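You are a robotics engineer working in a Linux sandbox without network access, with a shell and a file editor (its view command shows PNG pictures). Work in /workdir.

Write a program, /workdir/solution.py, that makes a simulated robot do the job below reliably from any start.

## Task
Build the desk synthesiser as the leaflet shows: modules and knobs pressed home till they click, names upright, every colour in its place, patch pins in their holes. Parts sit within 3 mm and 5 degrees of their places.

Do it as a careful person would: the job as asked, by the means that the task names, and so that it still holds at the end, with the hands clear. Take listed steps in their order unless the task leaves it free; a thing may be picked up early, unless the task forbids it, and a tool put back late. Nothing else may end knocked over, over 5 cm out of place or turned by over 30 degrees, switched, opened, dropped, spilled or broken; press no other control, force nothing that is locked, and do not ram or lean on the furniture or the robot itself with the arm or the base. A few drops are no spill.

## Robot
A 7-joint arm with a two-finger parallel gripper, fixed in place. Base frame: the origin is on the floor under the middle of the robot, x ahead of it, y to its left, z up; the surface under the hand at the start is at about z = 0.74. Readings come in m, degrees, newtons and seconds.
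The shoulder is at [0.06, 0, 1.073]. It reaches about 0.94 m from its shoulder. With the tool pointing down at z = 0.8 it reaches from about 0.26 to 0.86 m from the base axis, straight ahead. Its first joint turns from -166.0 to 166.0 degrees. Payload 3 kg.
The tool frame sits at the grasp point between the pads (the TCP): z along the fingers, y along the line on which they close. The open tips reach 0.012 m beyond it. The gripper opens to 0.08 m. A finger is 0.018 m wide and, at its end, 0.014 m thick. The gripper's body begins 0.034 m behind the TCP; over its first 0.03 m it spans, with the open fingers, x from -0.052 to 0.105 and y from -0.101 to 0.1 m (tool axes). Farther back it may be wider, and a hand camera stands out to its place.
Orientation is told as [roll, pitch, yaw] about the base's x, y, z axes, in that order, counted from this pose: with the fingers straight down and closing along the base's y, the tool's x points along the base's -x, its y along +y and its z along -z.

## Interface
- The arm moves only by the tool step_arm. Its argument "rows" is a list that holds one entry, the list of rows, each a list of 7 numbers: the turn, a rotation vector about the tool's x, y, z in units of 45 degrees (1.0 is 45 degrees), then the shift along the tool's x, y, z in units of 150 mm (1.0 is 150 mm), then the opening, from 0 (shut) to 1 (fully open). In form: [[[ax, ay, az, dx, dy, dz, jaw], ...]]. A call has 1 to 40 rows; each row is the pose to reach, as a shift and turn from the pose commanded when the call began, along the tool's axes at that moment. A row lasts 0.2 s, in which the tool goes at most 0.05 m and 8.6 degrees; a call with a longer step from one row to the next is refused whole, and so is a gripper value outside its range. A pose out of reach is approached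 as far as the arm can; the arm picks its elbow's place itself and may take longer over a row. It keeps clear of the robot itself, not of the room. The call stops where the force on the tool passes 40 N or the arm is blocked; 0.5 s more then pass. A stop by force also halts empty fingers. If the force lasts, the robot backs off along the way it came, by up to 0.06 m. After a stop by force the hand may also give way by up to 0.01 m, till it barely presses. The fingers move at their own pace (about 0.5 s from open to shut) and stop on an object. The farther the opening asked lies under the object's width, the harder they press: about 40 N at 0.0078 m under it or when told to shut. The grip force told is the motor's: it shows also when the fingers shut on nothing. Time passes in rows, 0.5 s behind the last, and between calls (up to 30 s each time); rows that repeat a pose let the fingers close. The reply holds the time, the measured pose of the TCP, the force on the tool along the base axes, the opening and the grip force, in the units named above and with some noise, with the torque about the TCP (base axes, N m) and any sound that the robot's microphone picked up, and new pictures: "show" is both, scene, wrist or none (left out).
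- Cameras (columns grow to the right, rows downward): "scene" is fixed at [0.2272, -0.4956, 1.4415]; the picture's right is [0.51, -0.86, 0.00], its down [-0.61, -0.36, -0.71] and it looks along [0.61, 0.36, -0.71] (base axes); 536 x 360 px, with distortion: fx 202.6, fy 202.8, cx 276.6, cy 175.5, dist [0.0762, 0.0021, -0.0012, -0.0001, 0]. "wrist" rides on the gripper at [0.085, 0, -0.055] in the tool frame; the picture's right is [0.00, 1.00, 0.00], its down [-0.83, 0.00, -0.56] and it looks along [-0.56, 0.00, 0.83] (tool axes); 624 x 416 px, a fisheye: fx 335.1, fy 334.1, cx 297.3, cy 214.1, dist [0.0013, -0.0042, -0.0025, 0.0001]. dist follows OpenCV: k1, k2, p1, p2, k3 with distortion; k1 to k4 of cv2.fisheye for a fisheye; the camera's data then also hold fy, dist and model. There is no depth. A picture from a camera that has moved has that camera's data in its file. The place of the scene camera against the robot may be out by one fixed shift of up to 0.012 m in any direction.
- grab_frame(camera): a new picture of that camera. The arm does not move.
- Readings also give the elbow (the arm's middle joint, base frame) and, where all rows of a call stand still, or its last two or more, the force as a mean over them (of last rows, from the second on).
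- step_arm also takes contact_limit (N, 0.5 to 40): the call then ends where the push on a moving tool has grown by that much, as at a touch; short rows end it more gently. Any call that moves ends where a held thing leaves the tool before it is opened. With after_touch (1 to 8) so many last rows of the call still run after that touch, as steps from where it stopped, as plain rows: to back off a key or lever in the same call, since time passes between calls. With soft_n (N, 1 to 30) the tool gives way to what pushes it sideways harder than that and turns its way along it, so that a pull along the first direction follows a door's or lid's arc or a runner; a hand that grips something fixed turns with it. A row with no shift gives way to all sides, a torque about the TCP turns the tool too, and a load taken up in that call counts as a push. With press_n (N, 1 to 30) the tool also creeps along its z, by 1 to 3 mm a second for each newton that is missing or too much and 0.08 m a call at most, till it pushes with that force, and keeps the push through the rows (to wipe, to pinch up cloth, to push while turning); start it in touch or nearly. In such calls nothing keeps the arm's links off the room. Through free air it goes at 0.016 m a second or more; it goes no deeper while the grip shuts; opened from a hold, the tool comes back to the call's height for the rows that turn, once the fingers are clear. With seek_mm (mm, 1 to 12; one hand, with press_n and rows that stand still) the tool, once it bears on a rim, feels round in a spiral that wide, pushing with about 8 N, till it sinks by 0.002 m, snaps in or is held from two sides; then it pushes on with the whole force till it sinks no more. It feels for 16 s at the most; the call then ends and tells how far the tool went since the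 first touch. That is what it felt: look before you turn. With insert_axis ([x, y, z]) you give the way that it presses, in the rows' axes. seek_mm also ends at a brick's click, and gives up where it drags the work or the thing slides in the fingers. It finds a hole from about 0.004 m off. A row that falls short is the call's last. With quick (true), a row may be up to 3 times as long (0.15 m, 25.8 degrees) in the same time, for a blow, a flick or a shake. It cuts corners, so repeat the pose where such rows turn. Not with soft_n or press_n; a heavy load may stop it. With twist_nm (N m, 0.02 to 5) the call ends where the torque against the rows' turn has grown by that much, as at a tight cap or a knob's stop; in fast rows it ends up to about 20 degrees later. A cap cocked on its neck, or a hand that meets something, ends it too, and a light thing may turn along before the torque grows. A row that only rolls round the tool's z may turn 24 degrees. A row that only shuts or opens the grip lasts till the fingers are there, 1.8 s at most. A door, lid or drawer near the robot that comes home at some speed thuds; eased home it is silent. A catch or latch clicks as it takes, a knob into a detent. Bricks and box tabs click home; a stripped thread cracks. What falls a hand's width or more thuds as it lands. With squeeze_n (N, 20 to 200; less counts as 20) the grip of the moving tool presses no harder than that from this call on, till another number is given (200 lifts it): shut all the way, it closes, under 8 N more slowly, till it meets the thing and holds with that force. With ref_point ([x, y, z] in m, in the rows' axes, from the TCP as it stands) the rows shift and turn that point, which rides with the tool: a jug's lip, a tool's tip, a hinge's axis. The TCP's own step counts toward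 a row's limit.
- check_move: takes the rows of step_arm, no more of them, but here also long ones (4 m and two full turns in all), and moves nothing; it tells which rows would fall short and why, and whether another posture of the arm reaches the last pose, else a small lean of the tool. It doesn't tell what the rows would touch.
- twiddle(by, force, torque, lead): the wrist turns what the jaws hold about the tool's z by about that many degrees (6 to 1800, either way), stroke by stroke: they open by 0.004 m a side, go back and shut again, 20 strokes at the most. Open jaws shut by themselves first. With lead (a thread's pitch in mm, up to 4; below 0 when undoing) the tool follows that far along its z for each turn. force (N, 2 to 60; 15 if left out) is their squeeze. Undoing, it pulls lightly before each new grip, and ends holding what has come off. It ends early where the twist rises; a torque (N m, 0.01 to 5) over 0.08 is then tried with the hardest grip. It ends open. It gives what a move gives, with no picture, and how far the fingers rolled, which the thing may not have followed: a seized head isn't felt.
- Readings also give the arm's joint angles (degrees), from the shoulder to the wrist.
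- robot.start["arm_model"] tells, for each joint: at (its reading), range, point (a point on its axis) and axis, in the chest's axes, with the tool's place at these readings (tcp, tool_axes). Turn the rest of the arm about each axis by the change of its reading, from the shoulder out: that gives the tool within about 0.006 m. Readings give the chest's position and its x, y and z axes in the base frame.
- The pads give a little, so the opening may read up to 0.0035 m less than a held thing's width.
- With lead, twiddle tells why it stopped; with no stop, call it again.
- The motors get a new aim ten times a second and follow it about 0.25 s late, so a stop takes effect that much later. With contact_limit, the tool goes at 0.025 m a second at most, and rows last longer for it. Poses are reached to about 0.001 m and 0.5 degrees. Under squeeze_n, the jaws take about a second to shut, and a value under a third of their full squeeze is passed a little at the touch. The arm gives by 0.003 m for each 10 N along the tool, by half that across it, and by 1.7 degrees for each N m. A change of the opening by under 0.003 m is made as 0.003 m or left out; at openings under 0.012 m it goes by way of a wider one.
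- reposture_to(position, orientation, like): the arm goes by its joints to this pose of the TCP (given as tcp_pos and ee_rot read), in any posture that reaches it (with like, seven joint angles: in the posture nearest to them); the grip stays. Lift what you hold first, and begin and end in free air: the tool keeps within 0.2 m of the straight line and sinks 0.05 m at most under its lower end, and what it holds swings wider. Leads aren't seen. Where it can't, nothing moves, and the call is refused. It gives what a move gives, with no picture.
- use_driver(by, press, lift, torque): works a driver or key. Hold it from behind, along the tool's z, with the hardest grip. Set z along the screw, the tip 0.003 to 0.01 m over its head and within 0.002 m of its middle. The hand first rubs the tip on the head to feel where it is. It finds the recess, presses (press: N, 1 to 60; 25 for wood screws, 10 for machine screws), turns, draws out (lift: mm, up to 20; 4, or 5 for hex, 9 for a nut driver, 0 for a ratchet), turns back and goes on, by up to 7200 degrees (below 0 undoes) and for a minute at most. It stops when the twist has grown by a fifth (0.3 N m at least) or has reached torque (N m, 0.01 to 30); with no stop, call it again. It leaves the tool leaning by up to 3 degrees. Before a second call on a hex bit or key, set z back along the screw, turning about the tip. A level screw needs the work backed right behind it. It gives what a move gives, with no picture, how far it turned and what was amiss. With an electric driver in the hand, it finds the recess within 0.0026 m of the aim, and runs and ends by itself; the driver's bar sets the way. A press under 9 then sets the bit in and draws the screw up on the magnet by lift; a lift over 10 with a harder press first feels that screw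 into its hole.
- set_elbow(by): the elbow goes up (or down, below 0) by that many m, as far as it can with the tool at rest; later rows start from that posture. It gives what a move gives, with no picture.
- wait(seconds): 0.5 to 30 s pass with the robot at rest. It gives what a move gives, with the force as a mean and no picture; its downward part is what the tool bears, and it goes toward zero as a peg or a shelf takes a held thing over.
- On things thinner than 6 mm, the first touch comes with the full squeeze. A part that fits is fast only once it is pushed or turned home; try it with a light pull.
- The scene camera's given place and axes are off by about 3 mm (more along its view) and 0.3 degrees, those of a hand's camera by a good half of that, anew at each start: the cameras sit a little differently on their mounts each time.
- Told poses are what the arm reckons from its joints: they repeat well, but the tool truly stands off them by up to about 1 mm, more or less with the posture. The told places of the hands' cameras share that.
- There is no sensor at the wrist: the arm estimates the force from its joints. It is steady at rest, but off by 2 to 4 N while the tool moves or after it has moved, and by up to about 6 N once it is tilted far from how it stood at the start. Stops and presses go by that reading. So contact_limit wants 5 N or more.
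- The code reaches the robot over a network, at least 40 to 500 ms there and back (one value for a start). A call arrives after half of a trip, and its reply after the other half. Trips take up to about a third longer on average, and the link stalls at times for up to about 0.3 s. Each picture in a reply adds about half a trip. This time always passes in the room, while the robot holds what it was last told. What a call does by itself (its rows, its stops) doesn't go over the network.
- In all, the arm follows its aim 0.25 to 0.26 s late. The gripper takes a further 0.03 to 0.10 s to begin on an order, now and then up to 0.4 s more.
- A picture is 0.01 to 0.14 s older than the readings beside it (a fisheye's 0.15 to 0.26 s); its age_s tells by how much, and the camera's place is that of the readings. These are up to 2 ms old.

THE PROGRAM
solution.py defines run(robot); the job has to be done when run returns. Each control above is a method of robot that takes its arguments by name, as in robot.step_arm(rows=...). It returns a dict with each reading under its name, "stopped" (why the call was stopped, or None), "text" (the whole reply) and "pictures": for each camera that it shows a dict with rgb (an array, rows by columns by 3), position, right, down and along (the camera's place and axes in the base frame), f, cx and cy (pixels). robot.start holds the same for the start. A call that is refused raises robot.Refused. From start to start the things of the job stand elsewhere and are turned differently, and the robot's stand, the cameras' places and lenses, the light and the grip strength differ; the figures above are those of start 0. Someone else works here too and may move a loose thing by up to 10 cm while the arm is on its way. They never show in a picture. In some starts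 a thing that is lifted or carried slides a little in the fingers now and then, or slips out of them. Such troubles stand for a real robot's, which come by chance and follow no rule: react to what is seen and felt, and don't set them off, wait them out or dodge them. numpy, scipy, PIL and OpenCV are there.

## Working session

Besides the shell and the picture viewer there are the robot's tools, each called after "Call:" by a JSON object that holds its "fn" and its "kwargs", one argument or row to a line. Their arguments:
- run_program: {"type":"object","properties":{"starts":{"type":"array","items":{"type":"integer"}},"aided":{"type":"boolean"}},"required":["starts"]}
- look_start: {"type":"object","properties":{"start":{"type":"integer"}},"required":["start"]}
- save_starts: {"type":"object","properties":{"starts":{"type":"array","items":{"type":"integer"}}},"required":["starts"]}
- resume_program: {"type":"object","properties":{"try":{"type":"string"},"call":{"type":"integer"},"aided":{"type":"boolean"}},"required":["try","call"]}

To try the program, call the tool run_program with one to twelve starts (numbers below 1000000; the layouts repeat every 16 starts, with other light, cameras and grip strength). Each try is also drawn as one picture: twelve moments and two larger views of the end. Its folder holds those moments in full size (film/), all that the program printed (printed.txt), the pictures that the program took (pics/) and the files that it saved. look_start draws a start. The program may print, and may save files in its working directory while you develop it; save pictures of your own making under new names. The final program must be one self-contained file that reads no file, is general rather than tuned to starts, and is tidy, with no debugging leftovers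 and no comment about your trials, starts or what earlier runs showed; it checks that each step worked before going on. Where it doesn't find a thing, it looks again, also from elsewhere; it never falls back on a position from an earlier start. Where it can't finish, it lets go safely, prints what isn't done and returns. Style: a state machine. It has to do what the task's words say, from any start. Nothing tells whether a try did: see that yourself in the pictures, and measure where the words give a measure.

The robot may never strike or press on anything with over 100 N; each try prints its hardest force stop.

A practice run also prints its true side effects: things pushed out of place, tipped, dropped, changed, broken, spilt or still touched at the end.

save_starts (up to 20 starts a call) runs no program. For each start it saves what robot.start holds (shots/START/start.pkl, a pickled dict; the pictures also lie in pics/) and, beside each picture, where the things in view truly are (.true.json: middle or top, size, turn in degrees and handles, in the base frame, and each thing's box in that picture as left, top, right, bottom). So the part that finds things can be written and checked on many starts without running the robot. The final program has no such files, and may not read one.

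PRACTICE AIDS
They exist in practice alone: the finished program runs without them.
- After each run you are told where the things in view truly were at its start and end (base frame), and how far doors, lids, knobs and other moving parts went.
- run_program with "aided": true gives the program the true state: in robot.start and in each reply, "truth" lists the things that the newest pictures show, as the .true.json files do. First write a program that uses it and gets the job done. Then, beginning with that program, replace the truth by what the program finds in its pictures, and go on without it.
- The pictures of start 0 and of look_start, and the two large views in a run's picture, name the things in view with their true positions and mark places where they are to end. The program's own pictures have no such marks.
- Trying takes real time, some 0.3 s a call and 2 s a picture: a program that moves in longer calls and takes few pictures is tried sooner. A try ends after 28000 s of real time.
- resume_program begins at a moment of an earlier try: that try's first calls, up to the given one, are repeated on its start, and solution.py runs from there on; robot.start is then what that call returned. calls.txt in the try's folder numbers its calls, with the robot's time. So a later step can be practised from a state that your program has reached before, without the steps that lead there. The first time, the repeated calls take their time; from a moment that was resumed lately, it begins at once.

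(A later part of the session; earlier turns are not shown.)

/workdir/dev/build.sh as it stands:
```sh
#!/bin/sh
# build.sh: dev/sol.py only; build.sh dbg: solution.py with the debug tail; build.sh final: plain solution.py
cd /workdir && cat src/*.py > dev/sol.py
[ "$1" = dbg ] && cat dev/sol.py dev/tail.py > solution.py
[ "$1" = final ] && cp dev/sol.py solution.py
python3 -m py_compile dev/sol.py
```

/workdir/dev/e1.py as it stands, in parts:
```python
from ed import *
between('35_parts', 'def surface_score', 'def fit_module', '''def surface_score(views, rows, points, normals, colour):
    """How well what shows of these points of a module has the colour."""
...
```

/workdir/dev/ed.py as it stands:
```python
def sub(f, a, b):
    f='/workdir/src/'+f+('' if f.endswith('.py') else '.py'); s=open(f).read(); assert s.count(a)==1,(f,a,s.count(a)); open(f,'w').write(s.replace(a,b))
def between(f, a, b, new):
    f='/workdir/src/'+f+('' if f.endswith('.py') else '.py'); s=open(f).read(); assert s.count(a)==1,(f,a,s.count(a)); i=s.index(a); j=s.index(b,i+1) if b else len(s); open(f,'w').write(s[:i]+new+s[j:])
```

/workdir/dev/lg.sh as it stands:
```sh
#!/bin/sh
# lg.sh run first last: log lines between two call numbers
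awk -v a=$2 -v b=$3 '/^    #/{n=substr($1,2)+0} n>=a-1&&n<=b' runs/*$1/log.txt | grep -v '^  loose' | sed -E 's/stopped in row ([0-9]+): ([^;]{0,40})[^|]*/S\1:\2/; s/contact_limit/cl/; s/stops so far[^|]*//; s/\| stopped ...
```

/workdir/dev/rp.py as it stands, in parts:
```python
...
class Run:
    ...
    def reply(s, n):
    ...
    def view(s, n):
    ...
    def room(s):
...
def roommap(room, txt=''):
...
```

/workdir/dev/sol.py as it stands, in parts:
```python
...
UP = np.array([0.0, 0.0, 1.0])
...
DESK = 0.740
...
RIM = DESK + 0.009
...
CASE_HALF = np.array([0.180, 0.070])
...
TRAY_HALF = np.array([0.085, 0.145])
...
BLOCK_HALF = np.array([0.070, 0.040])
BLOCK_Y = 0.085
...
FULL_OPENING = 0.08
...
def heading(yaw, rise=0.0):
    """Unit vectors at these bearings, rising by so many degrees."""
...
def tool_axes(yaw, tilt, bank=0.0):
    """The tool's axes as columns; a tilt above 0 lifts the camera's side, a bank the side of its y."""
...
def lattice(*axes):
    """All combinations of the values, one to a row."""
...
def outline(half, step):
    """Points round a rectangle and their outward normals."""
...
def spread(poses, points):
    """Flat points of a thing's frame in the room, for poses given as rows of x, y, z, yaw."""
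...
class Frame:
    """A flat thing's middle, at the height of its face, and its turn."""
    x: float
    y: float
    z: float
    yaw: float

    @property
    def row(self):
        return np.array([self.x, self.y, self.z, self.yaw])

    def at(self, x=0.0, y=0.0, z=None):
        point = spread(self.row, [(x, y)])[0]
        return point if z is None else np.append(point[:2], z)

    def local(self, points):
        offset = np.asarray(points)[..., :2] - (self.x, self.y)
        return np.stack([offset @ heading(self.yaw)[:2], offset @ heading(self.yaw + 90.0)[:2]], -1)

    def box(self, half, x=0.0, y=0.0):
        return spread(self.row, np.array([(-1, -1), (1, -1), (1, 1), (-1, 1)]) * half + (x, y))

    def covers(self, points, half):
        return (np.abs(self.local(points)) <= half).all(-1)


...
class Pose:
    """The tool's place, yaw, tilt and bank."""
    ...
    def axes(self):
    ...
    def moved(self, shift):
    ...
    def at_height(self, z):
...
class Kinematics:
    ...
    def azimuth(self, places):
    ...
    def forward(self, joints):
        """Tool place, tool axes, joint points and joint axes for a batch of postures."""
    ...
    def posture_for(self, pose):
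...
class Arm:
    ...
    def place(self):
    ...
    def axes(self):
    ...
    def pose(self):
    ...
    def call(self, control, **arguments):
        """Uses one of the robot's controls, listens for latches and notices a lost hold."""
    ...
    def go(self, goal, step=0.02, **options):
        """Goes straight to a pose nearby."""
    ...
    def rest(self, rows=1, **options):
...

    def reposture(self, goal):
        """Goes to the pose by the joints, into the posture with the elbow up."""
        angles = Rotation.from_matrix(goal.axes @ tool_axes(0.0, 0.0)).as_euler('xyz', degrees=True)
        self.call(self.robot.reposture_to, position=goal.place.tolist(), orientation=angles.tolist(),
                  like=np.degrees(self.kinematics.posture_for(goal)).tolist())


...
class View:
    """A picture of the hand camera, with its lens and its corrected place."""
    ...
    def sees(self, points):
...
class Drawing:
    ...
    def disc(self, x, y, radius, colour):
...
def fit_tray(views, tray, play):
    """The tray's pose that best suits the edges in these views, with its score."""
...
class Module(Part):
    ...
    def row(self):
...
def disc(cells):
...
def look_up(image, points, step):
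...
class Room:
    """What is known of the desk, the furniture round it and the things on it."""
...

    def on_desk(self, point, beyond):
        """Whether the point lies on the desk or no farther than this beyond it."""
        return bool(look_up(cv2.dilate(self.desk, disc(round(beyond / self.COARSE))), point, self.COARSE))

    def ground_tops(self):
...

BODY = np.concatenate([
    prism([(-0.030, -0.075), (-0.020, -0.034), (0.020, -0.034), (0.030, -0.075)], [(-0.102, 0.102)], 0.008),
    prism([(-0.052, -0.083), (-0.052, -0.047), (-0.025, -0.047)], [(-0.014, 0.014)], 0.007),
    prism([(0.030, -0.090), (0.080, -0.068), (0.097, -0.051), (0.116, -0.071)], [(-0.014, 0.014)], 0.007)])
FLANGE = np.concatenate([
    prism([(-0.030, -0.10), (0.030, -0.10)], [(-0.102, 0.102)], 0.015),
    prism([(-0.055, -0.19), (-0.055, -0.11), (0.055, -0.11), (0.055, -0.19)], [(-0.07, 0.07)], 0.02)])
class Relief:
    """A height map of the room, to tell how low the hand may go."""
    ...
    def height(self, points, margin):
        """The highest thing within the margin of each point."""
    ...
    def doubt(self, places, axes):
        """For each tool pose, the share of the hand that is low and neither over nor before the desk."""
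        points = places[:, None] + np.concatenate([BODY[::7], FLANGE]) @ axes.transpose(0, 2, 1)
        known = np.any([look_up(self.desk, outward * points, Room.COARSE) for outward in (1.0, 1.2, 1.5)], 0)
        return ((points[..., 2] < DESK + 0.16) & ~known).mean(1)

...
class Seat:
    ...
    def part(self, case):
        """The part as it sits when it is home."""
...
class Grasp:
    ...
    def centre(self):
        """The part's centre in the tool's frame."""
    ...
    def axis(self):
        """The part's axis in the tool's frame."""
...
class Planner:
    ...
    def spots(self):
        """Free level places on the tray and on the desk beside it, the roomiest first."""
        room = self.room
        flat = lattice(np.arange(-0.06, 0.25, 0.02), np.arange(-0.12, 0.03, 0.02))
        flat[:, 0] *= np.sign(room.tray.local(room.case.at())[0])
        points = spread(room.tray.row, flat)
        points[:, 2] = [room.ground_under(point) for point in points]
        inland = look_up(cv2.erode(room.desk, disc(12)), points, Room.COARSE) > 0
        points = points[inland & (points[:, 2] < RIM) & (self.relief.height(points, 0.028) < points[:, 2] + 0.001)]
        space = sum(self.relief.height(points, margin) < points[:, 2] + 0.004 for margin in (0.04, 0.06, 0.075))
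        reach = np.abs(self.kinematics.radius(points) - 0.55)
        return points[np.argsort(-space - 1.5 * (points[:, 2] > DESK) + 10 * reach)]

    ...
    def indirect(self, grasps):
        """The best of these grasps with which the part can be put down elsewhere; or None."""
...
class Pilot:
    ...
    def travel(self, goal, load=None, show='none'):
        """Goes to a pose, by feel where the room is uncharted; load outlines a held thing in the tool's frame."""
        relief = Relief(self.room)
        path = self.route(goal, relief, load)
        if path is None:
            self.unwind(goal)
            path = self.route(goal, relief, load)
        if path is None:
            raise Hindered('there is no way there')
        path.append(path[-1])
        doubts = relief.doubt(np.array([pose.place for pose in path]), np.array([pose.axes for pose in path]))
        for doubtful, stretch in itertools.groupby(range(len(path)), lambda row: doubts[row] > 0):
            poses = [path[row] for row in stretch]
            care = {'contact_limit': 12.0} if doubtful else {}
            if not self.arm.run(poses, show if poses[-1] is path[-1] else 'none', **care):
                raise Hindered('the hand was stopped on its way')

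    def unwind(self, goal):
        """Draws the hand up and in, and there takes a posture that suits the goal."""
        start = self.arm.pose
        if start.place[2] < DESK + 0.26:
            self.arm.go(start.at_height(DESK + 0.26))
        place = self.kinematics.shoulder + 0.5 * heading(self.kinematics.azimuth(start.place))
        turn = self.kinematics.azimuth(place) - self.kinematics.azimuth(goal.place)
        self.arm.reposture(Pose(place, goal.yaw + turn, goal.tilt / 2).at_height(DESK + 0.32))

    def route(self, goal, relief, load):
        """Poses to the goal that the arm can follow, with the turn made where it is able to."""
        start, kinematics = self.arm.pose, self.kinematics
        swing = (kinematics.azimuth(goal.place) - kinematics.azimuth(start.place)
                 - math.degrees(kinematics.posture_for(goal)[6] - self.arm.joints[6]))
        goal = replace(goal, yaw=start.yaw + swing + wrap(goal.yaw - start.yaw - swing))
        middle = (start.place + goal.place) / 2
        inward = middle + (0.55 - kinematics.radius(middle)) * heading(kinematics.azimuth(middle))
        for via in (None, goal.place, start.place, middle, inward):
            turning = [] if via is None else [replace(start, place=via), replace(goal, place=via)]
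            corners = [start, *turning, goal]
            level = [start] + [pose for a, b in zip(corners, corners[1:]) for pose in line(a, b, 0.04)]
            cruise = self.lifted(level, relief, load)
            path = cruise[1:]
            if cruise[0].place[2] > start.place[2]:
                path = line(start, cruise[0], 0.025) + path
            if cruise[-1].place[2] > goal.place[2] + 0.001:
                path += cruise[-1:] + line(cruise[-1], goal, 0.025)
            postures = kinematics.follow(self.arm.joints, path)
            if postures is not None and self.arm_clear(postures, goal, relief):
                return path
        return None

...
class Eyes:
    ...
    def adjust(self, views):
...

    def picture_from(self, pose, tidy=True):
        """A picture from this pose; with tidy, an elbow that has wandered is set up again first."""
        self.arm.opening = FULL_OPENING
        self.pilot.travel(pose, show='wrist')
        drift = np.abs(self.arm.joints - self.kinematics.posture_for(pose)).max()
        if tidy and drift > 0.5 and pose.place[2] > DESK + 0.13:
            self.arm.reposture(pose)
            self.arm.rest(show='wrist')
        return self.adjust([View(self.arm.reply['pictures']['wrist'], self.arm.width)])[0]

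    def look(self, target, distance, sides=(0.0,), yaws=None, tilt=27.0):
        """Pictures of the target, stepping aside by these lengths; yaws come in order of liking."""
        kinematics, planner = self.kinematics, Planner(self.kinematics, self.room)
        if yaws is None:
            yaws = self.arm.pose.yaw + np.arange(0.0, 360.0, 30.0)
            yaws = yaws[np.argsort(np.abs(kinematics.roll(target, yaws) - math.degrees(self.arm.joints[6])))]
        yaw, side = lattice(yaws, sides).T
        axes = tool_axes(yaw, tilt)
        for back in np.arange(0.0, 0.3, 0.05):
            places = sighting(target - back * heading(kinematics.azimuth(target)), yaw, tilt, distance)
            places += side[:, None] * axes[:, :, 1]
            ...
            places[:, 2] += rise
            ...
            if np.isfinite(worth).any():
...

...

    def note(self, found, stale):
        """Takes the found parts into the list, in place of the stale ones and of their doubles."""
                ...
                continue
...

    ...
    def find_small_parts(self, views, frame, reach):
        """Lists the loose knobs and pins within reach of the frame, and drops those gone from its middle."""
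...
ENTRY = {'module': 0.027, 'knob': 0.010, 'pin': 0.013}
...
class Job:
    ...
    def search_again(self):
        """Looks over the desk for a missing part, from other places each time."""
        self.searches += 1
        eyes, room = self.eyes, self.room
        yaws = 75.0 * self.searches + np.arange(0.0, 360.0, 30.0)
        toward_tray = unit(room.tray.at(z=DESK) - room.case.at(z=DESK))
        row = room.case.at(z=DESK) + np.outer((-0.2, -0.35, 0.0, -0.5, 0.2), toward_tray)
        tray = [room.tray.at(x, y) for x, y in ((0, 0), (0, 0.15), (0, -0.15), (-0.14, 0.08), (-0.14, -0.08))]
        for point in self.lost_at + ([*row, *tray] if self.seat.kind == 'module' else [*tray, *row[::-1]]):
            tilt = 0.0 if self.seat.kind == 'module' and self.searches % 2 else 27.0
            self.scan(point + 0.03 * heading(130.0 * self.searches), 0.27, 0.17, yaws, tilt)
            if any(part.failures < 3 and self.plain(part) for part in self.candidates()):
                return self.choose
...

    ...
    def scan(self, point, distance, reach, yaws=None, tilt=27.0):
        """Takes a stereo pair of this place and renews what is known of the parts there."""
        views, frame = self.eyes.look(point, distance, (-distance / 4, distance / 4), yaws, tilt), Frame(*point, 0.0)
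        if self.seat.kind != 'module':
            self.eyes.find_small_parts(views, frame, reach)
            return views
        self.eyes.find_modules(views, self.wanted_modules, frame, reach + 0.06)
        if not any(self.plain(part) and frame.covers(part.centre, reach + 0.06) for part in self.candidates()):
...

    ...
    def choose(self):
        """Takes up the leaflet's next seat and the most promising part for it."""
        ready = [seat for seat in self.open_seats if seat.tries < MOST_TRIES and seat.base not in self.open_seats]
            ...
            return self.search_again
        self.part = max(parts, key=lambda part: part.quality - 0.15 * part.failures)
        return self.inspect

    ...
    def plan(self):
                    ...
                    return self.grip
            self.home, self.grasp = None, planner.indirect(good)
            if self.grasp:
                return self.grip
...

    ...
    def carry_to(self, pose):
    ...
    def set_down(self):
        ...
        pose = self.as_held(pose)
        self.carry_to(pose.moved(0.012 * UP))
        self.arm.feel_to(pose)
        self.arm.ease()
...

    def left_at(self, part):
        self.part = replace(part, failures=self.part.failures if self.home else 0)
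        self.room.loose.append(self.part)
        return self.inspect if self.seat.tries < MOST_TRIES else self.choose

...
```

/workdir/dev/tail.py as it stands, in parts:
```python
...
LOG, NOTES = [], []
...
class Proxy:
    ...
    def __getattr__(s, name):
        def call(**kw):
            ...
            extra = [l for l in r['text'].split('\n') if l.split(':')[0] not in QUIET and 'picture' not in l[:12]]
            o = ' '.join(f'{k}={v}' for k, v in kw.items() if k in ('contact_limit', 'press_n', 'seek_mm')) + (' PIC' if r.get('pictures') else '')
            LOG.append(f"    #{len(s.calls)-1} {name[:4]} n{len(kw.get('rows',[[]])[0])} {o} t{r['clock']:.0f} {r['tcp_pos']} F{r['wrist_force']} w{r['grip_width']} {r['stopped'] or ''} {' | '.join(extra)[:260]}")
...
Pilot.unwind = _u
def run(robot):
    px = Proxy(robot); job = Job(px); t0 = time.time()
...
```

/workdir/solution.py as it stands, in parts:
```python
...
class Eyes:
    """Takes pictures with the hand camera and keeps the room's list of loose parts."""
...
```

```bash
cd /workdir/dev; cat > t1.py <<'EOF'
from rp import *
from multiprocessing import Pool
import re
def f(nm):
    R=Run(nm); room=R.room(); tray=room.tray; out=[]
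    L=open(R.d+'log.txt').read().split('\n'); st=''; pairs=[]; cur=[]
    for l in L:
        if not l.startswith(' '):
            if st in('inspect','after_slip','search_again') and len(cur)>=2: pairs.append(cur[-2:])
            st=l.split(' ')[0]; cur=[]
        elif ' PIC ' in l: cur.append(int(l.split()[0][1:]))
    for p in pairs:
        V=[R.view(n) for n in p]
        blk=spread(tray.row,outline(BLOCK_HALF,.01)[0]+(0,BLOCK_Y)); rim=spread(tray.row,outline(TRAY_HALF,.02)[0])
        sb=np.mean([v.sees(blk).mean() for v in V]); sr=np.mean([v.sees(rim).mean() for v in V])
        if sr<.3: continue
        q0=fit_tray(V,tray,0.)[0]; q,t=fit_tray(V,tray,.006)
        out.append((p[0],round(sb,2),round(sr,2),round(q0,2),round(q-q0,2),round(1000*np.linalg.norm(t.at()-tray.at()),1),round(float(t.yaw-tray.yaw),1)))
    a=np.array(out); big=[tuple(map(float,o)) for o in out if o[4]>.03]
    return f'{nm} n{len(a)} q0 {np.percentile(a[:,3],(0,50,100))} d {np.percentile(a[:,5],(50,90,100))} {big}'
with Pool(2) as p: print('\n'.join(p.map(f,['020_start48','020_start50','020_start53','020_start56','020_start59','020_start76','018_start64','018_start73'])))
EOF
OMP_NUM_THREADS=1 python3 t1.py
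```

```text
020_start48 n32 q0 [0.19 0.33 0.53] d [ 1.35 10.89 11.5 ] [(187.0, 0.14, 0.41, 0.33, 0.04, 1.1, 0.2), (202.0, 0.81, 0.6, 0.35, 0.07, 1.4, -0.0), (273.0, 0.17, 0.47, 0.29, 0.09, 1.4, 0.1), (276.0, 0.09, 0.35, 0.24, 0.12, 1.7, 0.4), (283.0, 0.68, 0.62, 0.31, 0.06, 1.4, 0.3), (285.0, 0.64, 0.72, 0.3, 0.04, 2.3, -0.5), (318.0, 1.0, 1.0, 0.33, 0.07, 1.1, 0.3), (342.0, 0.6, 0.7, 0.31, 0.06, 1.2, 0.2), (391.0, 0.07, 0.52, 0.3, 0.07, 1.3, 0.1), (413.0, 1.0, 0.88, 0.29, 0.23, 10.9, 1.6), (415.0, 0.98, 0.86, 0.27, 0.16, 11.1, 1.4), (417.0, 1.0, 0.99, 0.28, 0.21, 10.8, 1.6), (518.0, 1.0, 0.94, 0.25, 0.18, 10.8, 1.5), (520.0, 0.98, 0.77, 0.27, 0.24, 10.7, 1.7), (522.0, 0.6, 0.49, 0.33, 0.22, 10.8, 1.5), (534.0, 0.0, 0.49, 0.2, 0.18, 10.2, 1.3), (547.0, 0.61, 0.48, 0.33, 0.22, 11.5, 1.5), (557.0, 0.59, 0.7, 0.19, 0.18, 10.9, 1.8)]
020_start50 n23 q0 [0.21 0.3  0.52] d [1.9  3.64 6.4 ] [(130.0, 0.97, 0.92, 0.31, 0.07, 1.9, 0.1), (144.0, 0.85, 0.83, 0.28, 0.06, 2.2, 0.0), (172.0, 0.81, 0.69, 0.3, 0.07, 1.8, 0.0), (186.0, 0.72, 0.75, 0.32, 0.04, 1.1, 0.1), (202.0, 0.75, 0.68, 0.31, 0.04, 1.5, -0.3), (246.0, 0.47, 0.52, 0.26, 0.07, 2.5, 0.1), (270.0, 0.75, 0.74, 0.23, 0.09, 3.4, 0.5), (272.0, 0.28, 0.43, 0.21, 0.09, 3.7, 0.1), (285.0, 0.88, 0.93, 0.31, 0.05, 3.7, -0.1), (287.0, 0.49, 0.55, 0.29, 0.17, 2.8, -0.2), (337.0, 0.22, 0.38, 0.34, 0.08, 2.4, -0.1), (350.0, 0.52, 0.77, 0.26, 0.05, 2.8, 0.3), (365.0, 0.6, 0.52, 0.36, 0.09, 1.9, -0.0), (428.0, 0.74, 0.75, 0.25, 0.04, 6.4, 0.3)]
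020_start53 n35 q0 [0.26 0.34 0.51] d [0.9  2.02 5.8 ] [(130.0, 0.88, 0.88, 0.41, 0.04, 1.1, 0.1), (142.0, 0.58, 0.75, 0.36, 0.06, 1.3, 0.2), (286.0, 0.24, 0.42, 0.37, 0.13, 2.4, -0.1), (316.0, 0.67, 0.45, 0.31, 0.07, 1.6, 0.0), (318.0, 0.69, 0.59, 0.31, 0.06, 1.9, 0.1), (330.0, 0.18, 0.32, 0.26, 0.21, 2.4, -0.2), (367.0, 0.8, 0.78, 0.33, 0.06, 1.6, 0.1), (397.0, 0.43, 0.6, 0.26, 0.08, 2.1, 0.3), (412.0, 0.0, 0.31, 0.31, 0.08, 5.8, -0.0), (428.0, 0.43, 0.33, 0.49, 0.09, 1.2, -0.2), (486.0, 0.88, 0.83, 0.32, 0.07, 1.7, 0.0), (488.0, 0.98, 0.88, 0.3, 0.06, 1.6, 0.1), (499.0, 0.49, 0.49, 0.39, 0.06, 1.7, -0.1), (525.0, 0.89, 0.64, 0.51, 0.04, 1.5, 0.2), (537.0, 0.25, 0.55, 0.36, 0.09, 1.3, -0.1)]
020_start56 n25 q0 [0.2  0.34 0.48] d [1.3  2.16 8.  ] [(105.0, 0.57, 0.66, 0.27, 0.05, 1.3, 0.1), (115.0, 0.59, 0.72, 0.28, 0.04, 2.7, -0.2), (117.0, 0.52, 0.68, 0.25, 0.05, 2.2, -0.3), (130.0, 0.34, 0.56, 0.25, 0.05, 1.3, -0.0), (144.0, 0.77, 0.81, 0.34, 0.1, 2.1, 0.1), (158.0, 0.97, 0.84, 0.32, 0.04, 1.2, -0.0), (160.0, 0.17, 0.33, 0.2, 0.07, 8.0, -0.1), (173.0, 0.7, 0.8, 0.32, 0.06, 1.2, 0.1), (186.0, 0.47, 0.68, 0.24, 0.05, 1.6, 0.2), (199.0, 0.33, 0.59, 0.24, 0.06, 1.8, 0.1), (212.0, 0.62, 0.64, 0.38, 0.05, 1.3, -0.1), (228.0, 1.0, 0.88, 0.29, 0.07, 1.4, 0.1), (242.0, 0.32, 0.42, 0.48, 0.06, 1.4, -0.1), (256.0, 0.86, 0.67, 0.43, 0.05, 1.1, -0.2), (274.0, 1.0, 0.91, 0.36, 0.04, 0.8, 0.2), (309.0, 0.57, 0.73, 0.27, 0.04, 2.0, 0.9), (357.0, 0.86, 0.6, 0.36, 0.04, 0.9, -0.0), (369.0, 0.9, 0.7, 0.42, 0.08, 1.4, -0.3), (383.0, 1.0, 0.74, 0.37, 0.07, 1.4, -0.0)]
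020_start59 n30 q0 [0.25 0.32 0.45] d [1.8  4.17 5.5 ] [(124.0, 0.77, 0.64, 0.27, 0.12, 2.6, -1.1), (160.0, 0.0, 0.34, 0.27, 0.07, 4.0, -1.0), (174.0, 0.4, 0.59, 0.25, 0.1, 1.8, -0.8), (213.0, 0.77, 0.86, 0.3, 0.06, 1.6, -1.2), (229.0, 1.0, 0.95, 0.38, 0.04, 1.3, -1.1), (243.0, 0.36, 0.41, 0.43, 0.1, 0.6, -1.4), (258.0, 0.2, 0.43, 0.3, 0.13, 0.3, -1.3), (276.0, 0.25, 0.36, 0.26, 0.06, 3.5, -0.7), (291.0, 0.31, 0.53, 0.4, 0.11, 0.7, -1.3), (326.0, 0.83, 0.81, 0.45, 0.05, 1.8, -1.0), (345.0, 0.19, 0.33, 0.3, 0.11, 1.5, -1.5), (353.0, 0.81, 0.82, 0.32, 0.06, 4.1, -0.7), (355.0, 0.38, 0.41, 0.32, 0.16, 3.6, -1.0), (362.0, 0.5, 0.48, 0.27, 0.17, 3.1, -0.5), (366.0, 0.91, 0.59, 0.35, 0.14, 3.4, -0.5), (378.0, 0.72, 0.74, 0.32, 0.05, 1.7, -0.9), (390.0, 0.92, 0.84, 0.4, 0.07, 2.6, -0.8), (400.0, 0.07, 0.51, 0.31, 0.09, 1.1, -1.0), (413.0, 0.75, 0.69, 0.35, 0.07, 1.5, -1.5), (423.0, 0.15, 0.59, 0.33, 0.06, 1.7, -1.1), (434.0, 0.55, 0.53, 0.31, 0.08, 4.8, -1.3), (444.0, 0.94, 0.85, 0.26, 0.06, 3.1, -1.3), (455.0, 0.51, 0.67, 0.38, 0.07, 2.1, -1.0)]
020_start76 n22 q0 [0.3  0.41 0.51] d [0.8  1.39 1.5 ] [(112.0, 0.06, 0.5, 0.3, 0.09, 1.4, 0.1), (199.0, 0.8, 0.82, 0.38, 0.07, 1.2, 0.2), (245.0, 0.74, 0.51, 0.49, 0.06, 1.5, 0.2), (252.0, 0.67, 0.44, 0.51, 0.04, 1.3, 0.2), (316.0, 0.91, 0.62, 0.47, 0.08, 1.4, -0.1), (339.0, 0.53, 0.4, 0.45, 0.08, 1.2, -0.3), (364.0, 0.88, 0.66, 0.49, 0.05, 1.2, 0.1)]
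018_start64 n26 q0 [0.29 0.41 0.51] d [1.   2.05 2.4 ] [(124.0, 0.42, 0.42, 0.38, 0.04, 1.0, -0.1), (290.0, 1.0, 0.89, 0.43, 0.09, 1.9, 0.4), (292.0, 0.52, 0.5, 0.39, 0.05, 2.0, 0.4), (302.0, 0.08, 0.51, 0.34, 0.05, 1.6, 0.2), (313.0, 0.81, 0.41, 0.43, 0.13, 2.0, 0.0), (320.0, 1.0, 0.91, 0.45, 0.06, 2.1, 0.4), (330.0, 0.61, 0.7, 0.3, 0.08, 1.4, 0.3), (341.0, 0.64, 0.5, 0.43, 0.09, 2.3, 0.1), (352.0, 0.62, 0.7, 0.29, 0.07, 1.5, 0.3), (363.0, 0.67, 0.51, 0.4, 0.09, 2.4, 0.3), (373.0, 0.17, 0.61, 0.33, 0.08, 1.6, 0.1)]
018_start73 n22 q0 [0.29  0.395 0.52 ] d [0.75 1.1  1.7 ] [(82.0, 0.43, 0.68, 0.33, 0.06, 1.2, 0.2), (169.0, 1.0, 0.69, 0.36, 0.07, 0.7, 0.2), (183.0, 0.49, 0.65, 0.39, 0.06, 1.1, 0.1), (211.0, 0.07, 0.44, 0.39, 0.04, 1.0, 0.2), (287.0, 0.05, 0.49, 0.29, 0.08, 1.7, 0.2), (297.0, 0.45, 0.68, 0.39, 0.04, 0.7, 0.3), (308.0, 0.88, 0.57, 0.52, 0.05, 0.9, 0.1), (340.0, 0.56, 0.72, 0.37, 0.04, 1.1, 0.1), (354.0, 0.88, 0.64, 0.5, 0.04, 0.5, 0.2), (372.0, 0.89, 0.57, 0.51, 0.04, 1.0, 0.2), (374.0, 0.9, 0.72, 0.49, 0.04, 0.8, 0.0), (384.0, 0.64, 0.75, 0.3, 0.06, 0.9, 0.4)]
```

```bash
cd /workdir; sh dev/lg.sh 020_start59 316 372 150 | grep -v "#3[0-9][0-9] step n[0-9]*  PIC\|repo"; sh dev/lg.sh 020_start53 70 120 150 | grep -v "repo"
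```

```text
    #315 step n6 press_n=28.0 t843 [0.5741, 0.4319, 0.802] F[-4.5, -4.6, 26.2] w0.0148  heard: snap | 
    #316 step n1  t844 [0.5741, 0.4318, 0.802] F[-2.7, -2.5, 17.4] w0.0148  
    #317 step n2  t846 [0.5741, 0.4318, 0.8019] F[-1.0, -0.2, -2.9] w0.0227  
    #318 step n3  t847 [0.5743, 0.4312, 0.8279] F[-1.5, 0.5, -2.1] w0.0227  
  held off[-0.0008  0.     -0.0008]
check [upper knob of the output module try 1]
  case [ 0.5756  0.3766  0.78   50.5775] mount [-0.0004 -0.0004 -0.0008 -0.008   0.0048  0.0083]
choose [upper knob of the output module try 1]
  part red pin [0.8515 0.1198 0.752 ] ax[ 0.67 -0.74 -0.  ] q0.76 f0
inspect [red pin in A1 try 0]
  part red pin [0.852  0.1215 0.752 ] ax[ 0.68 -0.73 -0.  ] q0.75 f0
plan [red pin in A1 try 1]
nudge [red pin in A1 try 1]
    #322 step n6  t860 [0.8603, 0.122, 0.7885] F[-1.2, 0.8, -1.0] w0.0  
    #323 step n9 cl=6.0 t863 [0.86, 0.1215, 0.7721] F[-0.8, -0.2, 2.7] w0.0  
    #324 step n12 cl=15.0 t866 [0.8334, 0.0969, 0.772] F[1.7, 1.2, 0.9] w0.0  
    #325 step n3  t867 [0.8335, 0.0968, 0.8006] F[-1.2, -1.9, -2.0] w0.0  
inspect [red pin in A1 try 1]
  part red pin [0.8382 0.1082 0.752 ] ax[ 0.68 -0.73 -0.  ] q0.80 f0
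plan [red pin in A1 try 2]
  grasp [0.8371 0.1094 0.7616] yaw -47 tilt -32 bank 0 open 0.017 c[0.0038 0.     0.009 ] lean 58 v1.58 -> [0.6145 0.4586 0.79  ]
grip [red pin in A1 try 2]
    #328 step n29  t879 [0.837, 0.1092, 0.782] F[-0.6, 1.5, -1.4] w0.0169  
    #329 step n5 cl=8.0 t881 [0.8373, 0.1089, 0.7618] F[1.8, 0.2, -1.6] w0.0169  
    #330 step n3  t882 [0.8372, 0.1092, 0.762] F[0.0, 1.3, -1.7] w0.0108  
    #331 step n2  t884 [0.8373, 0.1091, 0.7791] F[-0.4, -0.2, -1.7] w0.0108  
insert [red pin in A1 try 2]
    #332 step n30  t890 [0.6101, 0.4682, 0.815] F[-0.1, 3.3, -2.9] w0.0108  
    #333 step n4 cl=8.0 t892 [0.6089, 0.4665, 0.7954] F[-1.4, 2.3, -3.4] w0.0108  
    #334 step n2  t893 [0.6088, 0.4666, 0.7956] F[-1.5, 2.1, -2.5] w0.0187  
    #335 step n3  t894 [0.6083, 0.4663, 0.8309] F[-1.4, 1.5, -4.5] w0.0187  
  held off[0.0004 0.     0.0002]
check [red pin in A1 try 2]
  case [ 0.5766  0.3768  0.78   50.3507] mount [-0.0004 -0.0004 -0.0008 -0.008   0.0048  0.0083]
choose [red pin in A1 try 2]
  part red pin [0.8382 0.1082 0.752 ] ax[ 0.68 -0.73 -0.  ] q0.80 f0
search_again [red pin in C2 try 0]
  tray [  0.8137   0.1262   0.749  315.288 ]
choose [red pin in C2 try 0]
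  part red pin [ 0.8434 -0.0991  0.746 ] ax[ 0.62 -0.79 -0.  ] q0.52 f0
inspect [red pin in C2 try 0]
  part red pin [ 0.8434 -0.0991  0.746 ] ax[ 0.62 -0.79 -0.  ] q0.52 f0
choose [red pin in C2 try 1]
  part red pin [ 0.8434 -0.0991  0.746 ] ax[ 0.62 -0.79 -0.  ] q0.52 f0
search_again [red pin in C2 try 1]
  tray [  0.8137   0.1262   0.749  315.288 ]
  cpu 4
choose [red pin in C2 try 1]
  part red pin [0.7583 0.3501 0.746 ] ax[ 0.33 -0.95 -0.  ] q0.73 f0
inspect [red pin in C2 try 1]
  part red pin [0.7584 0.348  0.746 ] ax[ 0.28 -0.96 -0.  ] q0.78 f0
plan [red pin in C2 try 2]
  grasp [0.7597 0.3434 0.7527] yaw 107 tilt 0 bank 0 open 0.022 c[-0.0048  0.      0.0067] lean -90 v2.62 -> None
grip [red pin in C2 try 2]
    #357 step n10  t954 [0.7593, 0.3434, 0.7719] F[0.1, -1.3, 0.6] w0.0223  
    #358 step n4 cl=8.0 t955 [0.7598, 0.344, 0.7528] F[-1.2, -1.6, 0.5] w0.0223  
    #359 step n3  t957 [0.7597, 0.344, 0.7531] F[0.7, -2.6, -0.5] w0.0  
    #360 step n2  t958 [0.7597, 0.344, 0.7531] F[0.6, -2.8, -0.6] w0.022  
    #361 step n3  t959 [0.7598, 0.3438, 0.7829] F[0.4, -1.8, -1.6] w0.022  
inspect [red pin in C2 try 2]
  part red pin [0.7584 0.348  0.746 ] ax[ 0.28 -0.96 -0.  ] q0.78 f1
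choose [red pin in C2 try 3]
  part red pin [0.8079 0.3924 0.746 ] ax[-0.62 -0.79 -0.  ] q0.76 f0
inspect [red pin in C2 try 3]
  part red pin [0.8078 0.3925 0.746 ] ax[-0.64 -0.77 -0.  ] q0.76 f0
plan [red pin in C2 try 4]
  grasp [0.8016 0.3852 0.7548] yaw 50 tilt -16 bank 0 open 0.022 c[-0.0068 -0.      0.0111] lean -106 v1.72 -> None
grip [red pin in C2 try 4]
    #368 step n38  t980 [0.8021, 0.3848, 0.7741] F[0.0, -1.6, 0.3] w0.022  
    #369 step n4 cl=8.0 t982 [0.8017, 0.3858, 0.7553] F[-0.3, -1.1, 1.3] w0.022  
    #370 step n3  t983 [0.8017, 0.3858, 0.7552] F[0.0, -1.0, 1.2] w0.0104  
    #371 step n2  t984 [0.8019, 0.3852, 0.7725] F[0.1, -1.9, -0.5] w0.0104  
set_down [red pin in C2 try 4]
    #372 step n15  t988 [0.7125, 0.0754, 0.7752] F[0.4, -2.3, 0.4] w0.0104  
    #69 step n2  t241 [0.4475, 0.2572, 0.7948] F[-1.0, -1.0, -1.3] w0.0158  
    #70 step n3  t242 [0.4476, 0.257, 0.8292] F[-1.5, 2.3, -3.6] w0.0158  
  held off[-0.0004 -0.     -0.    ]
check [filter module try 2]
    #71 step n26  PIC t249 [0.4697, 0.3725, 0.9413] F[-1.2, -1.6, -1.7] w0.0798  
  case [ 0.4812  0.3474  0.78   68.5809] mount [ 0.0004  0.0006  0.0026 -0.0032  0.0059 -0.0011]
choose [filter module try 2]
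  part orange module [0.2654 0.6486 0.773 ] ax[-0. -0. -1.] q0.69 f0 slant 0 yaw 47
inspect [envelope module try 0]
    #72 step n11  PIC t252 [0.2646, 0.7084, 0.9038] F[0.0, -0.4, -1.7] w0.0798  
    #73 step n4  PIC t254 [0.223, 0.6061, 0.9034] F[0.2, -0.3, -1.2] w0.0798  
  part orange module [0.2648 0.6482 0.7743] ax[-0. -0. -1.] q0.74 f0 slant 0 yaw 47
plan [envelope module try 1]
  grasp [0.2648 0.6482 0.7893] yaw -133 tilt 0 bank 0 open 0.019 c[0.    0.    0.015] lean -0 v2.57 -> [0.4629 0.3008 0.782 ]
grip [envelope module try 1]
    #74 step n13  t259 [0.266, 0.6473, 0.8094] F[-1.0, 0.6, -1.0] w0.0195  
    #75 step n5 cl=8.0 t260 [0.2648, 0.6487, 0.7894] F[0.0, 0.0, -0.5] w0.0195  
    #76 step n3  t262 [0.2647, 0.6488, 0.7895] F[0.4, -0.2, 0.4] w0.0088  
    #77 step n2  t263 [0.265, 0.6484, 0.8075] F[0.8, -1.1, -4.2] w0.0088  
insert [envelope module try 1]
    #78 step n32  t271 [0.4436, 0.3314, 0.8351] F[-1.6, 0.9, -1.1] w0.0277  
    #79 step n4  t272 [0.4436, 0.3315, 0.8348] F[-1.3, 0.0, -0.7] w0.0084  
    #80 step n11 cl=8.0 t274 [0.4466, 0.3294, 0.8333] F[0.4, 1.1, -1.3] w0.0084 S3:the force on the tool changed by as much
    #81 step n3 press_n=10.0 seek_mm=5 t291 [0.4451, 0.3349, 0.8324] F[-4.7, -1.3, 7.4] w0.0084  the tool went since the first touch: [-0.0014, 0.0052
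    #82 step n2  t293 [0.4459, 0.3346, 0.8456] F[-3.5, -1.0, -3.7] w0.0084  
  held off[-0.0004  0.      0.0002]
set_down [envelope module try 1]
    #83 step n35  t300 [0.2663, 0.6511, 0.8092] F[-2.4, -0.4, 12.2] w0.0101  
    #84 step n4 cl=8.0 t302 [0.2658, 0.6505, 0.8089] F[-0.5, -0.2, -1.0] w0.0086 S3:the force on the tool changed by as much
    #85 step n2  t304 [0.2665, 0.6495, 0.809] F[0.5, -0.3, -2.1] w0.0155  
    #86 step n3  t305 [0.2657, 0.6494, 0.8437] F[-1.0, -0.5, -2.6] w0.0155  
    #87 step n11  PIC t308 [0.4714, 0.373, 0.9411] F[-1.3, 1.1, -2.8] w0.0796  
inspect [envelope module try 1]
    #88 step n11  PIC t311 [0.2607, 0.7081, 0.9056] F[1.2, -1.0, -0.8] w0.0796  
    #89 step n4  PIC t313 [0.2246, 0.6043, 0.9052] F[-0.8, -1.1, -0.6] w0.0796  
  part orange module [0.2708 0.6622 0.7727] ax[-0. -0. -1.] q0.76 f1 slant 0 yaw 56
plan [envelope module try 2]
  grasp [0.2708 0.6622 0.7877] yaw -124 tilt 0 bank 0 open 0.019 c[0.    0.    0.015] lean -0 v2.57 -> [0.4635 0.2997 0.782 ]
grip [envelope module try 2]
    #90 step n14  t319 [0.2703, 0.6628, 0.8073] F[-0.4, 0.7, -1.0] w0.0191  
    #91 step n4 cl=8.0 t320 [0.2713, 0.6619, 0.7881] F[-0.2, 1.7, 0.4] w0.0191  
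    #92 step n3  t322 [0.2712, 0.6618, 0.7882] F[-0.3, 1.5, 0.3] w0.0088  
    #93 step n2  t323 [0.2705, 0.6615, 0.8055] F[0.6, 0.9, -4.7] w0.0088  
insert [envelope module try 2]
    #94 step n40  t332 [0.4646, 0.3002, 0.8323] F[0.0, 0.6, -2.2] w0.0088  
    #95 step n7 cl=8.0 t333 [0.4644, 0.3003, 0.8189] F[-1.8, -0.2, -2.7] w0.0088 S5:the force on the tool changed by as much
    #96 step n3 press_n=10.0 seek_mm=5 t337 [0.4633, 0.3004, 0.7975] F[0.1, -0.2, -0.4] w0.0088 S3:it sank and bears again, or is held from| 
    #97 step n6 press_n=28.0 t339 [0.4635, 0.2998, 0.7955] F[-0.8, 0.7, 2.2] w0.0088 S4:the force on the tool passed its limit a| 
    #98 step n2  t340 [0.4634, 0.2998, 0.7955] F[-0.1, 1.3, 0.0] w0.0158  
    #99 step n3  t341 [0.4632, 0.2997, 0.8301] F[3.1, 0.6, -0.9] w0.0158  
  held off[ 0.0001 -0.      0.0005]
check [envelope module try 2]
    #100 step n26  PIC t347 [0.4713, 0.3723, 0.9406] F[-0.7, 0.4, -1.5] w0.08  
  case [ 0.4813  0.3468  0.78   68.5772] mount [ 0.0004  0.0006  0.0026 -0.0032  0.0059 -0.0011]
choose [envelope module try 2]
  part green module [0.1855 0.5079 0.7724] ax[-0. -0. -1.] q0.71 f0 slant 0 yaw 44
inspect [echo module try 0]
    #101 step n10  PIC t351 [0.1841, 0.5677, 0.9032] F[-1.2, -1.5, -2.3] w0.08  
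    #102 step n4  PIC t352 [0.144, 0.465, 0.9035] F[-0.8, 1.9, -1.8] w0.08  
  part green module [0.193  0.5149 0.7733] ax[-0. -0. -1.] q0.74 f0 slant 0 yaw 45
plan [echo module try 1]
  grasp [0.193  0.5149 0.7883] yaw -135 tilt 0 bank 0 open 0.019 c[0.    0.    0.015] lean -0 v2.57 -> [0.4797 0.3426 0.782 ]
grip [echo module try 1]
    #103 step n13  t357 [0.1931, 0.515, 0.8084] F[-0.3, 0.5, -1.9] w0.0193  
    #104 step n5 cl=8.0 t359 [0.1931, 0.5149, 0.7877] F[-1.1, 0.4, 0.6] w0.0193  
    #105 step n3  t360 [0.1928, 0.5149, 0.7878] F[-1.2, 1.7, 0.2] w0.0088  
    #106 step n2  t362 [0.1926, 0.5146, 0.8056] F[-1.6, 0.6, -3.7] w0.0088  
insert [echo module try 1]
    #107 step n37  t370 [0.4803, 0.3431, 0.8295] F[-1.4, 0.0, -1.1] w0.0088  
    #108 step n7 cl=8.0 t372 [0.4803, 0.3425, 0.7975] F[-2.1, 2.2, -0.6] w0.0088  
    #109 step n6 press_n=28.0 t374 [0.4801, 0.3428, 0.795] F[-9.1, -6.0, 26.0] w0.0088  heard: snap | 
    #110 step n1  t375 [0.4801, 0.3427, 0.795] F[-6.1, -3.6, 16.5] w0.0088  
    #111 step n2  t377 [0.4801, 0.3427, 0.7949] F[-1.7, 1.0, -0.3] w0.0158  
    #112 step n3  t378 [0.4801, 0.3426, 0.8224] F[0.9, -0.4, -3.2] w0.0158  
  held off[ 0.0001  0.     -0.0005]
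check [echo module try 1]
    #113 step n27  PIC t384 [0.4704, 0.3734, 0.9405] F[-1.3, -0.7, -1.2] w0.0798  
  case [ 0.4811  0.3473  0.78   68.6453] mount [ 0.0004  0.0006  0.0026 -0.0032  0.0059 -0.0011]
choose [echo module try 1]
  part black module [0.3753 0.5466 0.7698] ax[-0. -0. -1.] q0.70 f0 slant 0 yaw 47
inspect [output module try 0]
    #114 step n7  PIC t387 [0.4043, 0.5989, 0.9004] F[-0.4, 0.1, -2.2] w0.0798  
    #115 step n4  PIC t389 [0.3181, 0.5299, 0.9007] F[-0.1, -0.9, -0.4] w0.0798  
  part black module [0.3753 0.5466 0.7698] ax[-0. -0. -1.] q0.70 f0 slant 0 yaw 47
choose [output module try 1]
  part black module [0.3712 0.6249 0.7747] ax[ 0.07  0.08 -0.99] q0.69 f0 slant 6 yaw 156
inspect [output module try 1]
    #116 step n6  PIC t392 [0.3699, 0.6844, 0.9054] F[-1.2, -0.2, 0.1] w0.0798  
    #117 step n4  PIC t393 [0.3297, 0.5823, 0.9055] F[-0.2, -0.2, -2.4] w0.0798  
  part black module [0.371  0.6251 0.7737] ax[-0. -0. -1.] q0.72 f0 slant 0 yaw -24
plan [output module try 2]
  grasp [0.371  0.6251 0.7887] yaw -204 tilt 0 bank 0 open 0.019 c[0.    0.    0.015] lean -0 v2.57 -> [0.496  0.3855 0.782 ]
grip [output module try 2]
    #118 step n7  t396 [0.3718, 0.6253, 0.8086] F[-0.9, 0.8, -0.1] w0.0187  
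    #119 step n4 cl=8.0 t398 [0.3709, 0.6253, 0.7888] F[-1.9, 0.2, 2.7] w0.0189  
    #120 step n3  t400 [0.3707, 0.6246, 0.7886] F[-2.3, -0.6, 1.3] w0.0088  
```

```bash
cd /workdir/dev; cat > e3.py <<'EOF'
from ed import *
# elbow
between('48_hand', '    def picture_from', '    def look(self', '''    def picture_from(self, pose, tidy=True):
        """A picture from this pose; with tidy, an elbow that has sagged is lifted first."""
        self.arm.opening = FULL_OPENING
        self.pilot.travel(pose, show='wrist')
        if tidy and self.arm.elbow_sags():
            self.arm.lift_elbow()
            self.arm.rest(show='wrist')
        return self.adjust([View(self.arm.reply['pictures']['wrist'], self.arm.width)])[0]

''')
sub('20_arm', '''    def reposture(self, goal):''', '''    def elbow_sags(self):
        """Whether the elbow has wandered from the place over the arm that the plans count on."""
        postures = np.array([self.joints, self.kinematics.posture_for(self.pose)])
        now, planned = self.kinematics.forward(postures)[2][:, 3]
        return np.linalg.norm(now - planned) > 0.035 and now[2] < planned[2] - 0.002

    def lift_elbow(self):
        self.call(self.robot.set_elbow, by=0.3)

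    def reposture(self, goal):''')
between('48_hand', '        start = self.arm.pose\n        if start.place[2] < DESK + 0.26', '    def route', '''        start, kinematics = self.arm.pose, self.kinematics
        inward = replace(start, place=kinematics.shoulder + 0.5 * heading(kinematics.azimuth(start.place)))
        inward = inward.at_height(DESK + 0.36)
        self.arm.go(start.at_height(max(start.place[2], DESK + 0.25)))
        self.arm.go(inward)
        turn = kinematics.azimuth(inward.place) - kinematics.azimuth(goal.place)
        self.arm.reposture(Pose(inward.place, goal.yaw + turn, goal.tilt / 2))

''')
sub('48_hand', '''        path = self.route(goal, relief, load)
        if path is None:
            self.unwind(goal)
''', '''        path = self.route(goal, relief, load)
        if path is None and self.arm.elbow_sags():
            self.arm.lift_elbow()
            path = self.route(goal, relief, load)
        if path is None:
            self.unwind(goal)
''')
# doubt
sub('40_room', "points = places[:, None] + np.concatenate([BODY[::7], FLANGE]) @ axes.transpose(0, 2, 1)", "points = places[:, None] + np.concatenate([FINGERTIPS, BODY[::7], FLANGE]) @ axes.transpose(0, 2, 1)")
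sub('40_room', "points[..., 2] < DESK + 0.16) & ~known", "points[..., 2] < DESK + 0.23) & ~known")
sub('40_room', "BODY = np.concatenate([", "FINGERTIPS = lattice(0.0, np.linspace(-0.05, 0.05, 9), 0.012)\nBODY = np.concatenate([")
sub('40_room', '''        """Whether the point lies on the desk or no farther than this beyond it."""
        return bool(look_up(cv2.dilate(self.desk, disc(round(beyond / self.COARSE))), point, self.COARSE))
''', '''        """Whether the points lie on the desk once it is widened by this much, or narrowed below 0."""
        change = cv2.dilate if beyond > 0 else cv2.erode
        return look_up(change(self.desk, disc(round(abs(beyond) / self.COARSE))), points, self.COARSE) > 0
''')
sub('40_room', 'def on_desk(self, point, beyond)', 'def on_desk(self, points, beyond)')
sub('45_plan', '''        inland = look_up(cv2.erode(room.desk, disc(12)), points, Room.COARSE) > 0
        points = points[inland & (points[:, 2] < RIM) & (self.relief.height(points, 0.028) < points[:, 2] + 0.001)]
''', '''        free = self.relief.height(points, 0.028) < points[:, 2] + 0.001
        points = points[free & room.on_desk(points, -0.048) & (points[:, 2] < RIM)]
''')
between('50_job', "        for point in self.lost_at + (", "            if any(part.failures < 3", '''        places = np.array([*row, *tray] if self.seat.kind == 'module' else [*tray, *row[::-1]])
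        places += 0.03 * heading(130.0 * self.searches)
        tilt = 0.0 if self.seat.kind == 'module' and self.searches % 2 else 27.0
        for point in (*self.lost_at, *places[room.on_desk(places, -0.05)]):
            self.scan(point, 0.27, 0.17, yaws, tilt)
''')
sub('50_job', "(-0.2, -0.35, 0.0, -0.5, 0.2)", "(-0.2, -0.32, 0.0, -0.44, 0.2)")
sub('50_job', '''        self.searches += 1
        eyes, room = self.eyes, self.room
''', '''        self.searches += 1
        room = self.room
''')
# tray
sub('48_hand', '''    def note(self, found, stale):''', '''    def follow_tray(self, views):
        """Brings the tray's pose up to date, if the views show enough of it and it has been shifted."""
        tray = self.room.tray
        edges = (outline(TRAY_HALF, 0.02)[0], outline(BLOCK_HALF, 0.01)[0] + (0, BLOCK_Y))
        if all(np.mean([view.sees(spread(tray.row, edge)) for view in views]) > 0.5 for edge in edges):
            quality, shifted = fit_tray(views, tray, 0.008)
            if quality > fit_tray(views, tray, 0.0)[0] + 0.09:
                self.room.tray = shifted

    def note(self, found, stale):''')
sub('50_job', '''        if self.seat.kind != 'module':
            self.eyes.find_small_parts(views, frame, reach)
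''', '''        if self.seat.kind != 'module':
            self.eyes.follow_tray(views)
            self.eyes.find_small_parts(views, frame, reach)
''')
# choice
sub('50_job', '''"""Takes up the leaflet's next seat and the most promising part for it."""''', '''"""Takes up the leaflet's next seat and a part for it, first one that is in the way on the case."""''')
sub('50_job', "key=lambda part: part.quality - 0.15 * part.failures)", "key=lambda part: part.quality - 0.15 * part.failures\n                        + 0.4 * (part.kind != 'module' and self.room.case.covers(part.centre, CASE_HALF)))")
sub('50_job', "            self.home, self.grasp = None, planner.indirect(good)\n", "            self.home, self.grasp = None, planner.indirect(good if part.failures < 2 or not part.upright else [])\n")
sub('50_job', "        self.part = replace(part, failures=self.part.failures if self.home else 0)\n", "        failures = self.part.failures if self.home else (self.part.failures + 1) * self.part.upright\n        self.part = replace(part, failures=failures)\n")
sub('35_parts', '''    @property
    def foot(self):
        return self.centre[2] - depth''', '''    @property
    def upright(self):
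        return bool(self.standing and self.axis[2] < 0)

    @property
    def foot(self):
        return self.centre[2] - depth''')
sub('50_job', "        self.carry_to(pose.moved(0.012 * UP))\n", "        self.carry_to(pose.moved(ENTRY[part.kind] * UP))\n")
EOF
python3 e3.py; sh build.sh; cat > t1.py <<'EOF'
from rp import *
for d in sorted(glob.glob('/workdir/runs/020*')):
    R=Run(d.split('/')[-1]); room=R.room(); rel=Relief(room)
    ns=[i for i,c in enumerate(R.calls) if not isinstance(c[2],str)]
    P=np.array([R.calls[i][2]['tcp_pos'] for i in ns]); A=np.array([Rotation.from_euler('xyz',R.calls[i][2]['ee_rot'],degrees=True).as_matrix()@tool_axes(0.,0.) for i in ns])
    db=rel.doubt(P,A); print(d[-2:],len(ns),'doubt calls',(db>0).sum(),(db>.1).sum(),'old',sum('contact_limit' in c[1] and c[1]['contact_limit']==12 for c in R.calls), db[437:443].round(2))
ims=[roommap(Run(d.split('/')[-1]).room(),d[-2:]) for d in sorted(glob.glob('/workdir/runs/020*'))]
cv2.imwrite('/workdir/v/a.png',np.vstack([np.hstack(ims[i:i+3]) for i in range(0,len(ims),3)])[...,::-1])
EOF
OMP_NUM_THREADS=1 python3 t1.py
```

```text
48 574 doubt calls 33 14 old 3 [0.   0.11 0.17 0.4  0.4  0.28]
50 446 doubt calls 31 4 old 7 [0. 0. 0. 0. 0. 0.]
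53 553 doubt calls 37 7 old 13 [0. 0. 0. 0. 0. 0.]
56 401 doubt calls 24 7 old 6 []
59 473 doubt calls 39 1 old 10 [0. 0. 0. 0. 0. 0.]
76 391 doubt calls 14 1 old 3 []
```

View /workdir/v/a.png

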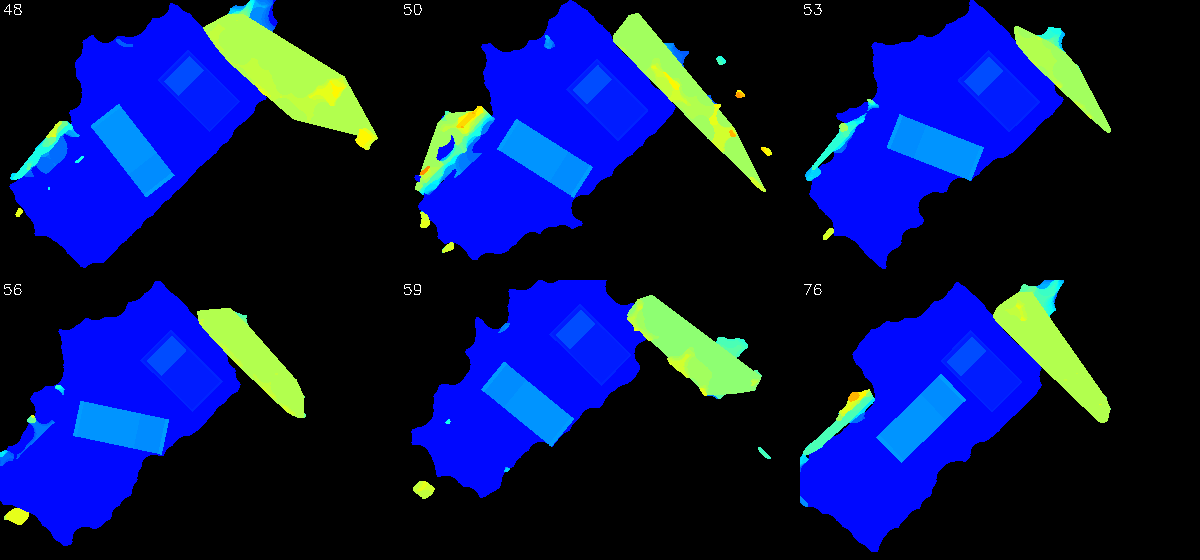

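```bash
cd /workdir/dev; sed -i "s/o = ' '.join(f'{k}={v}' for k, v in kw.items() if k in ('contact_limit', 'press_n', 'seek_mm'))/o = ' '.join(f'{k}={v}' for k, v in kw.items() if k in ('contact_limit', 'press_n', 'seek_mm'))/" tail.py; python3 - <<'EOF'
s=open('tail.py').read()
s=s.replace("def run(robot):","""_ft = Eyes.follow_tray
def _f(self, views):
    old = self.room.tray; _ft(self, views)
    if self.room.tray is not old: LOG.append(f'  tray shifted {(self.room.tray.row - old.row).round(4)}')
Eyes.follow_tray = _f
def run(robot):""")
open('tail.py','w').write(s)
EOF
sh build.sh dbg && cat mis_tail.py >> ../solution.py && python3 -m py_compile ../solution.py
```

```text
(no output)
```

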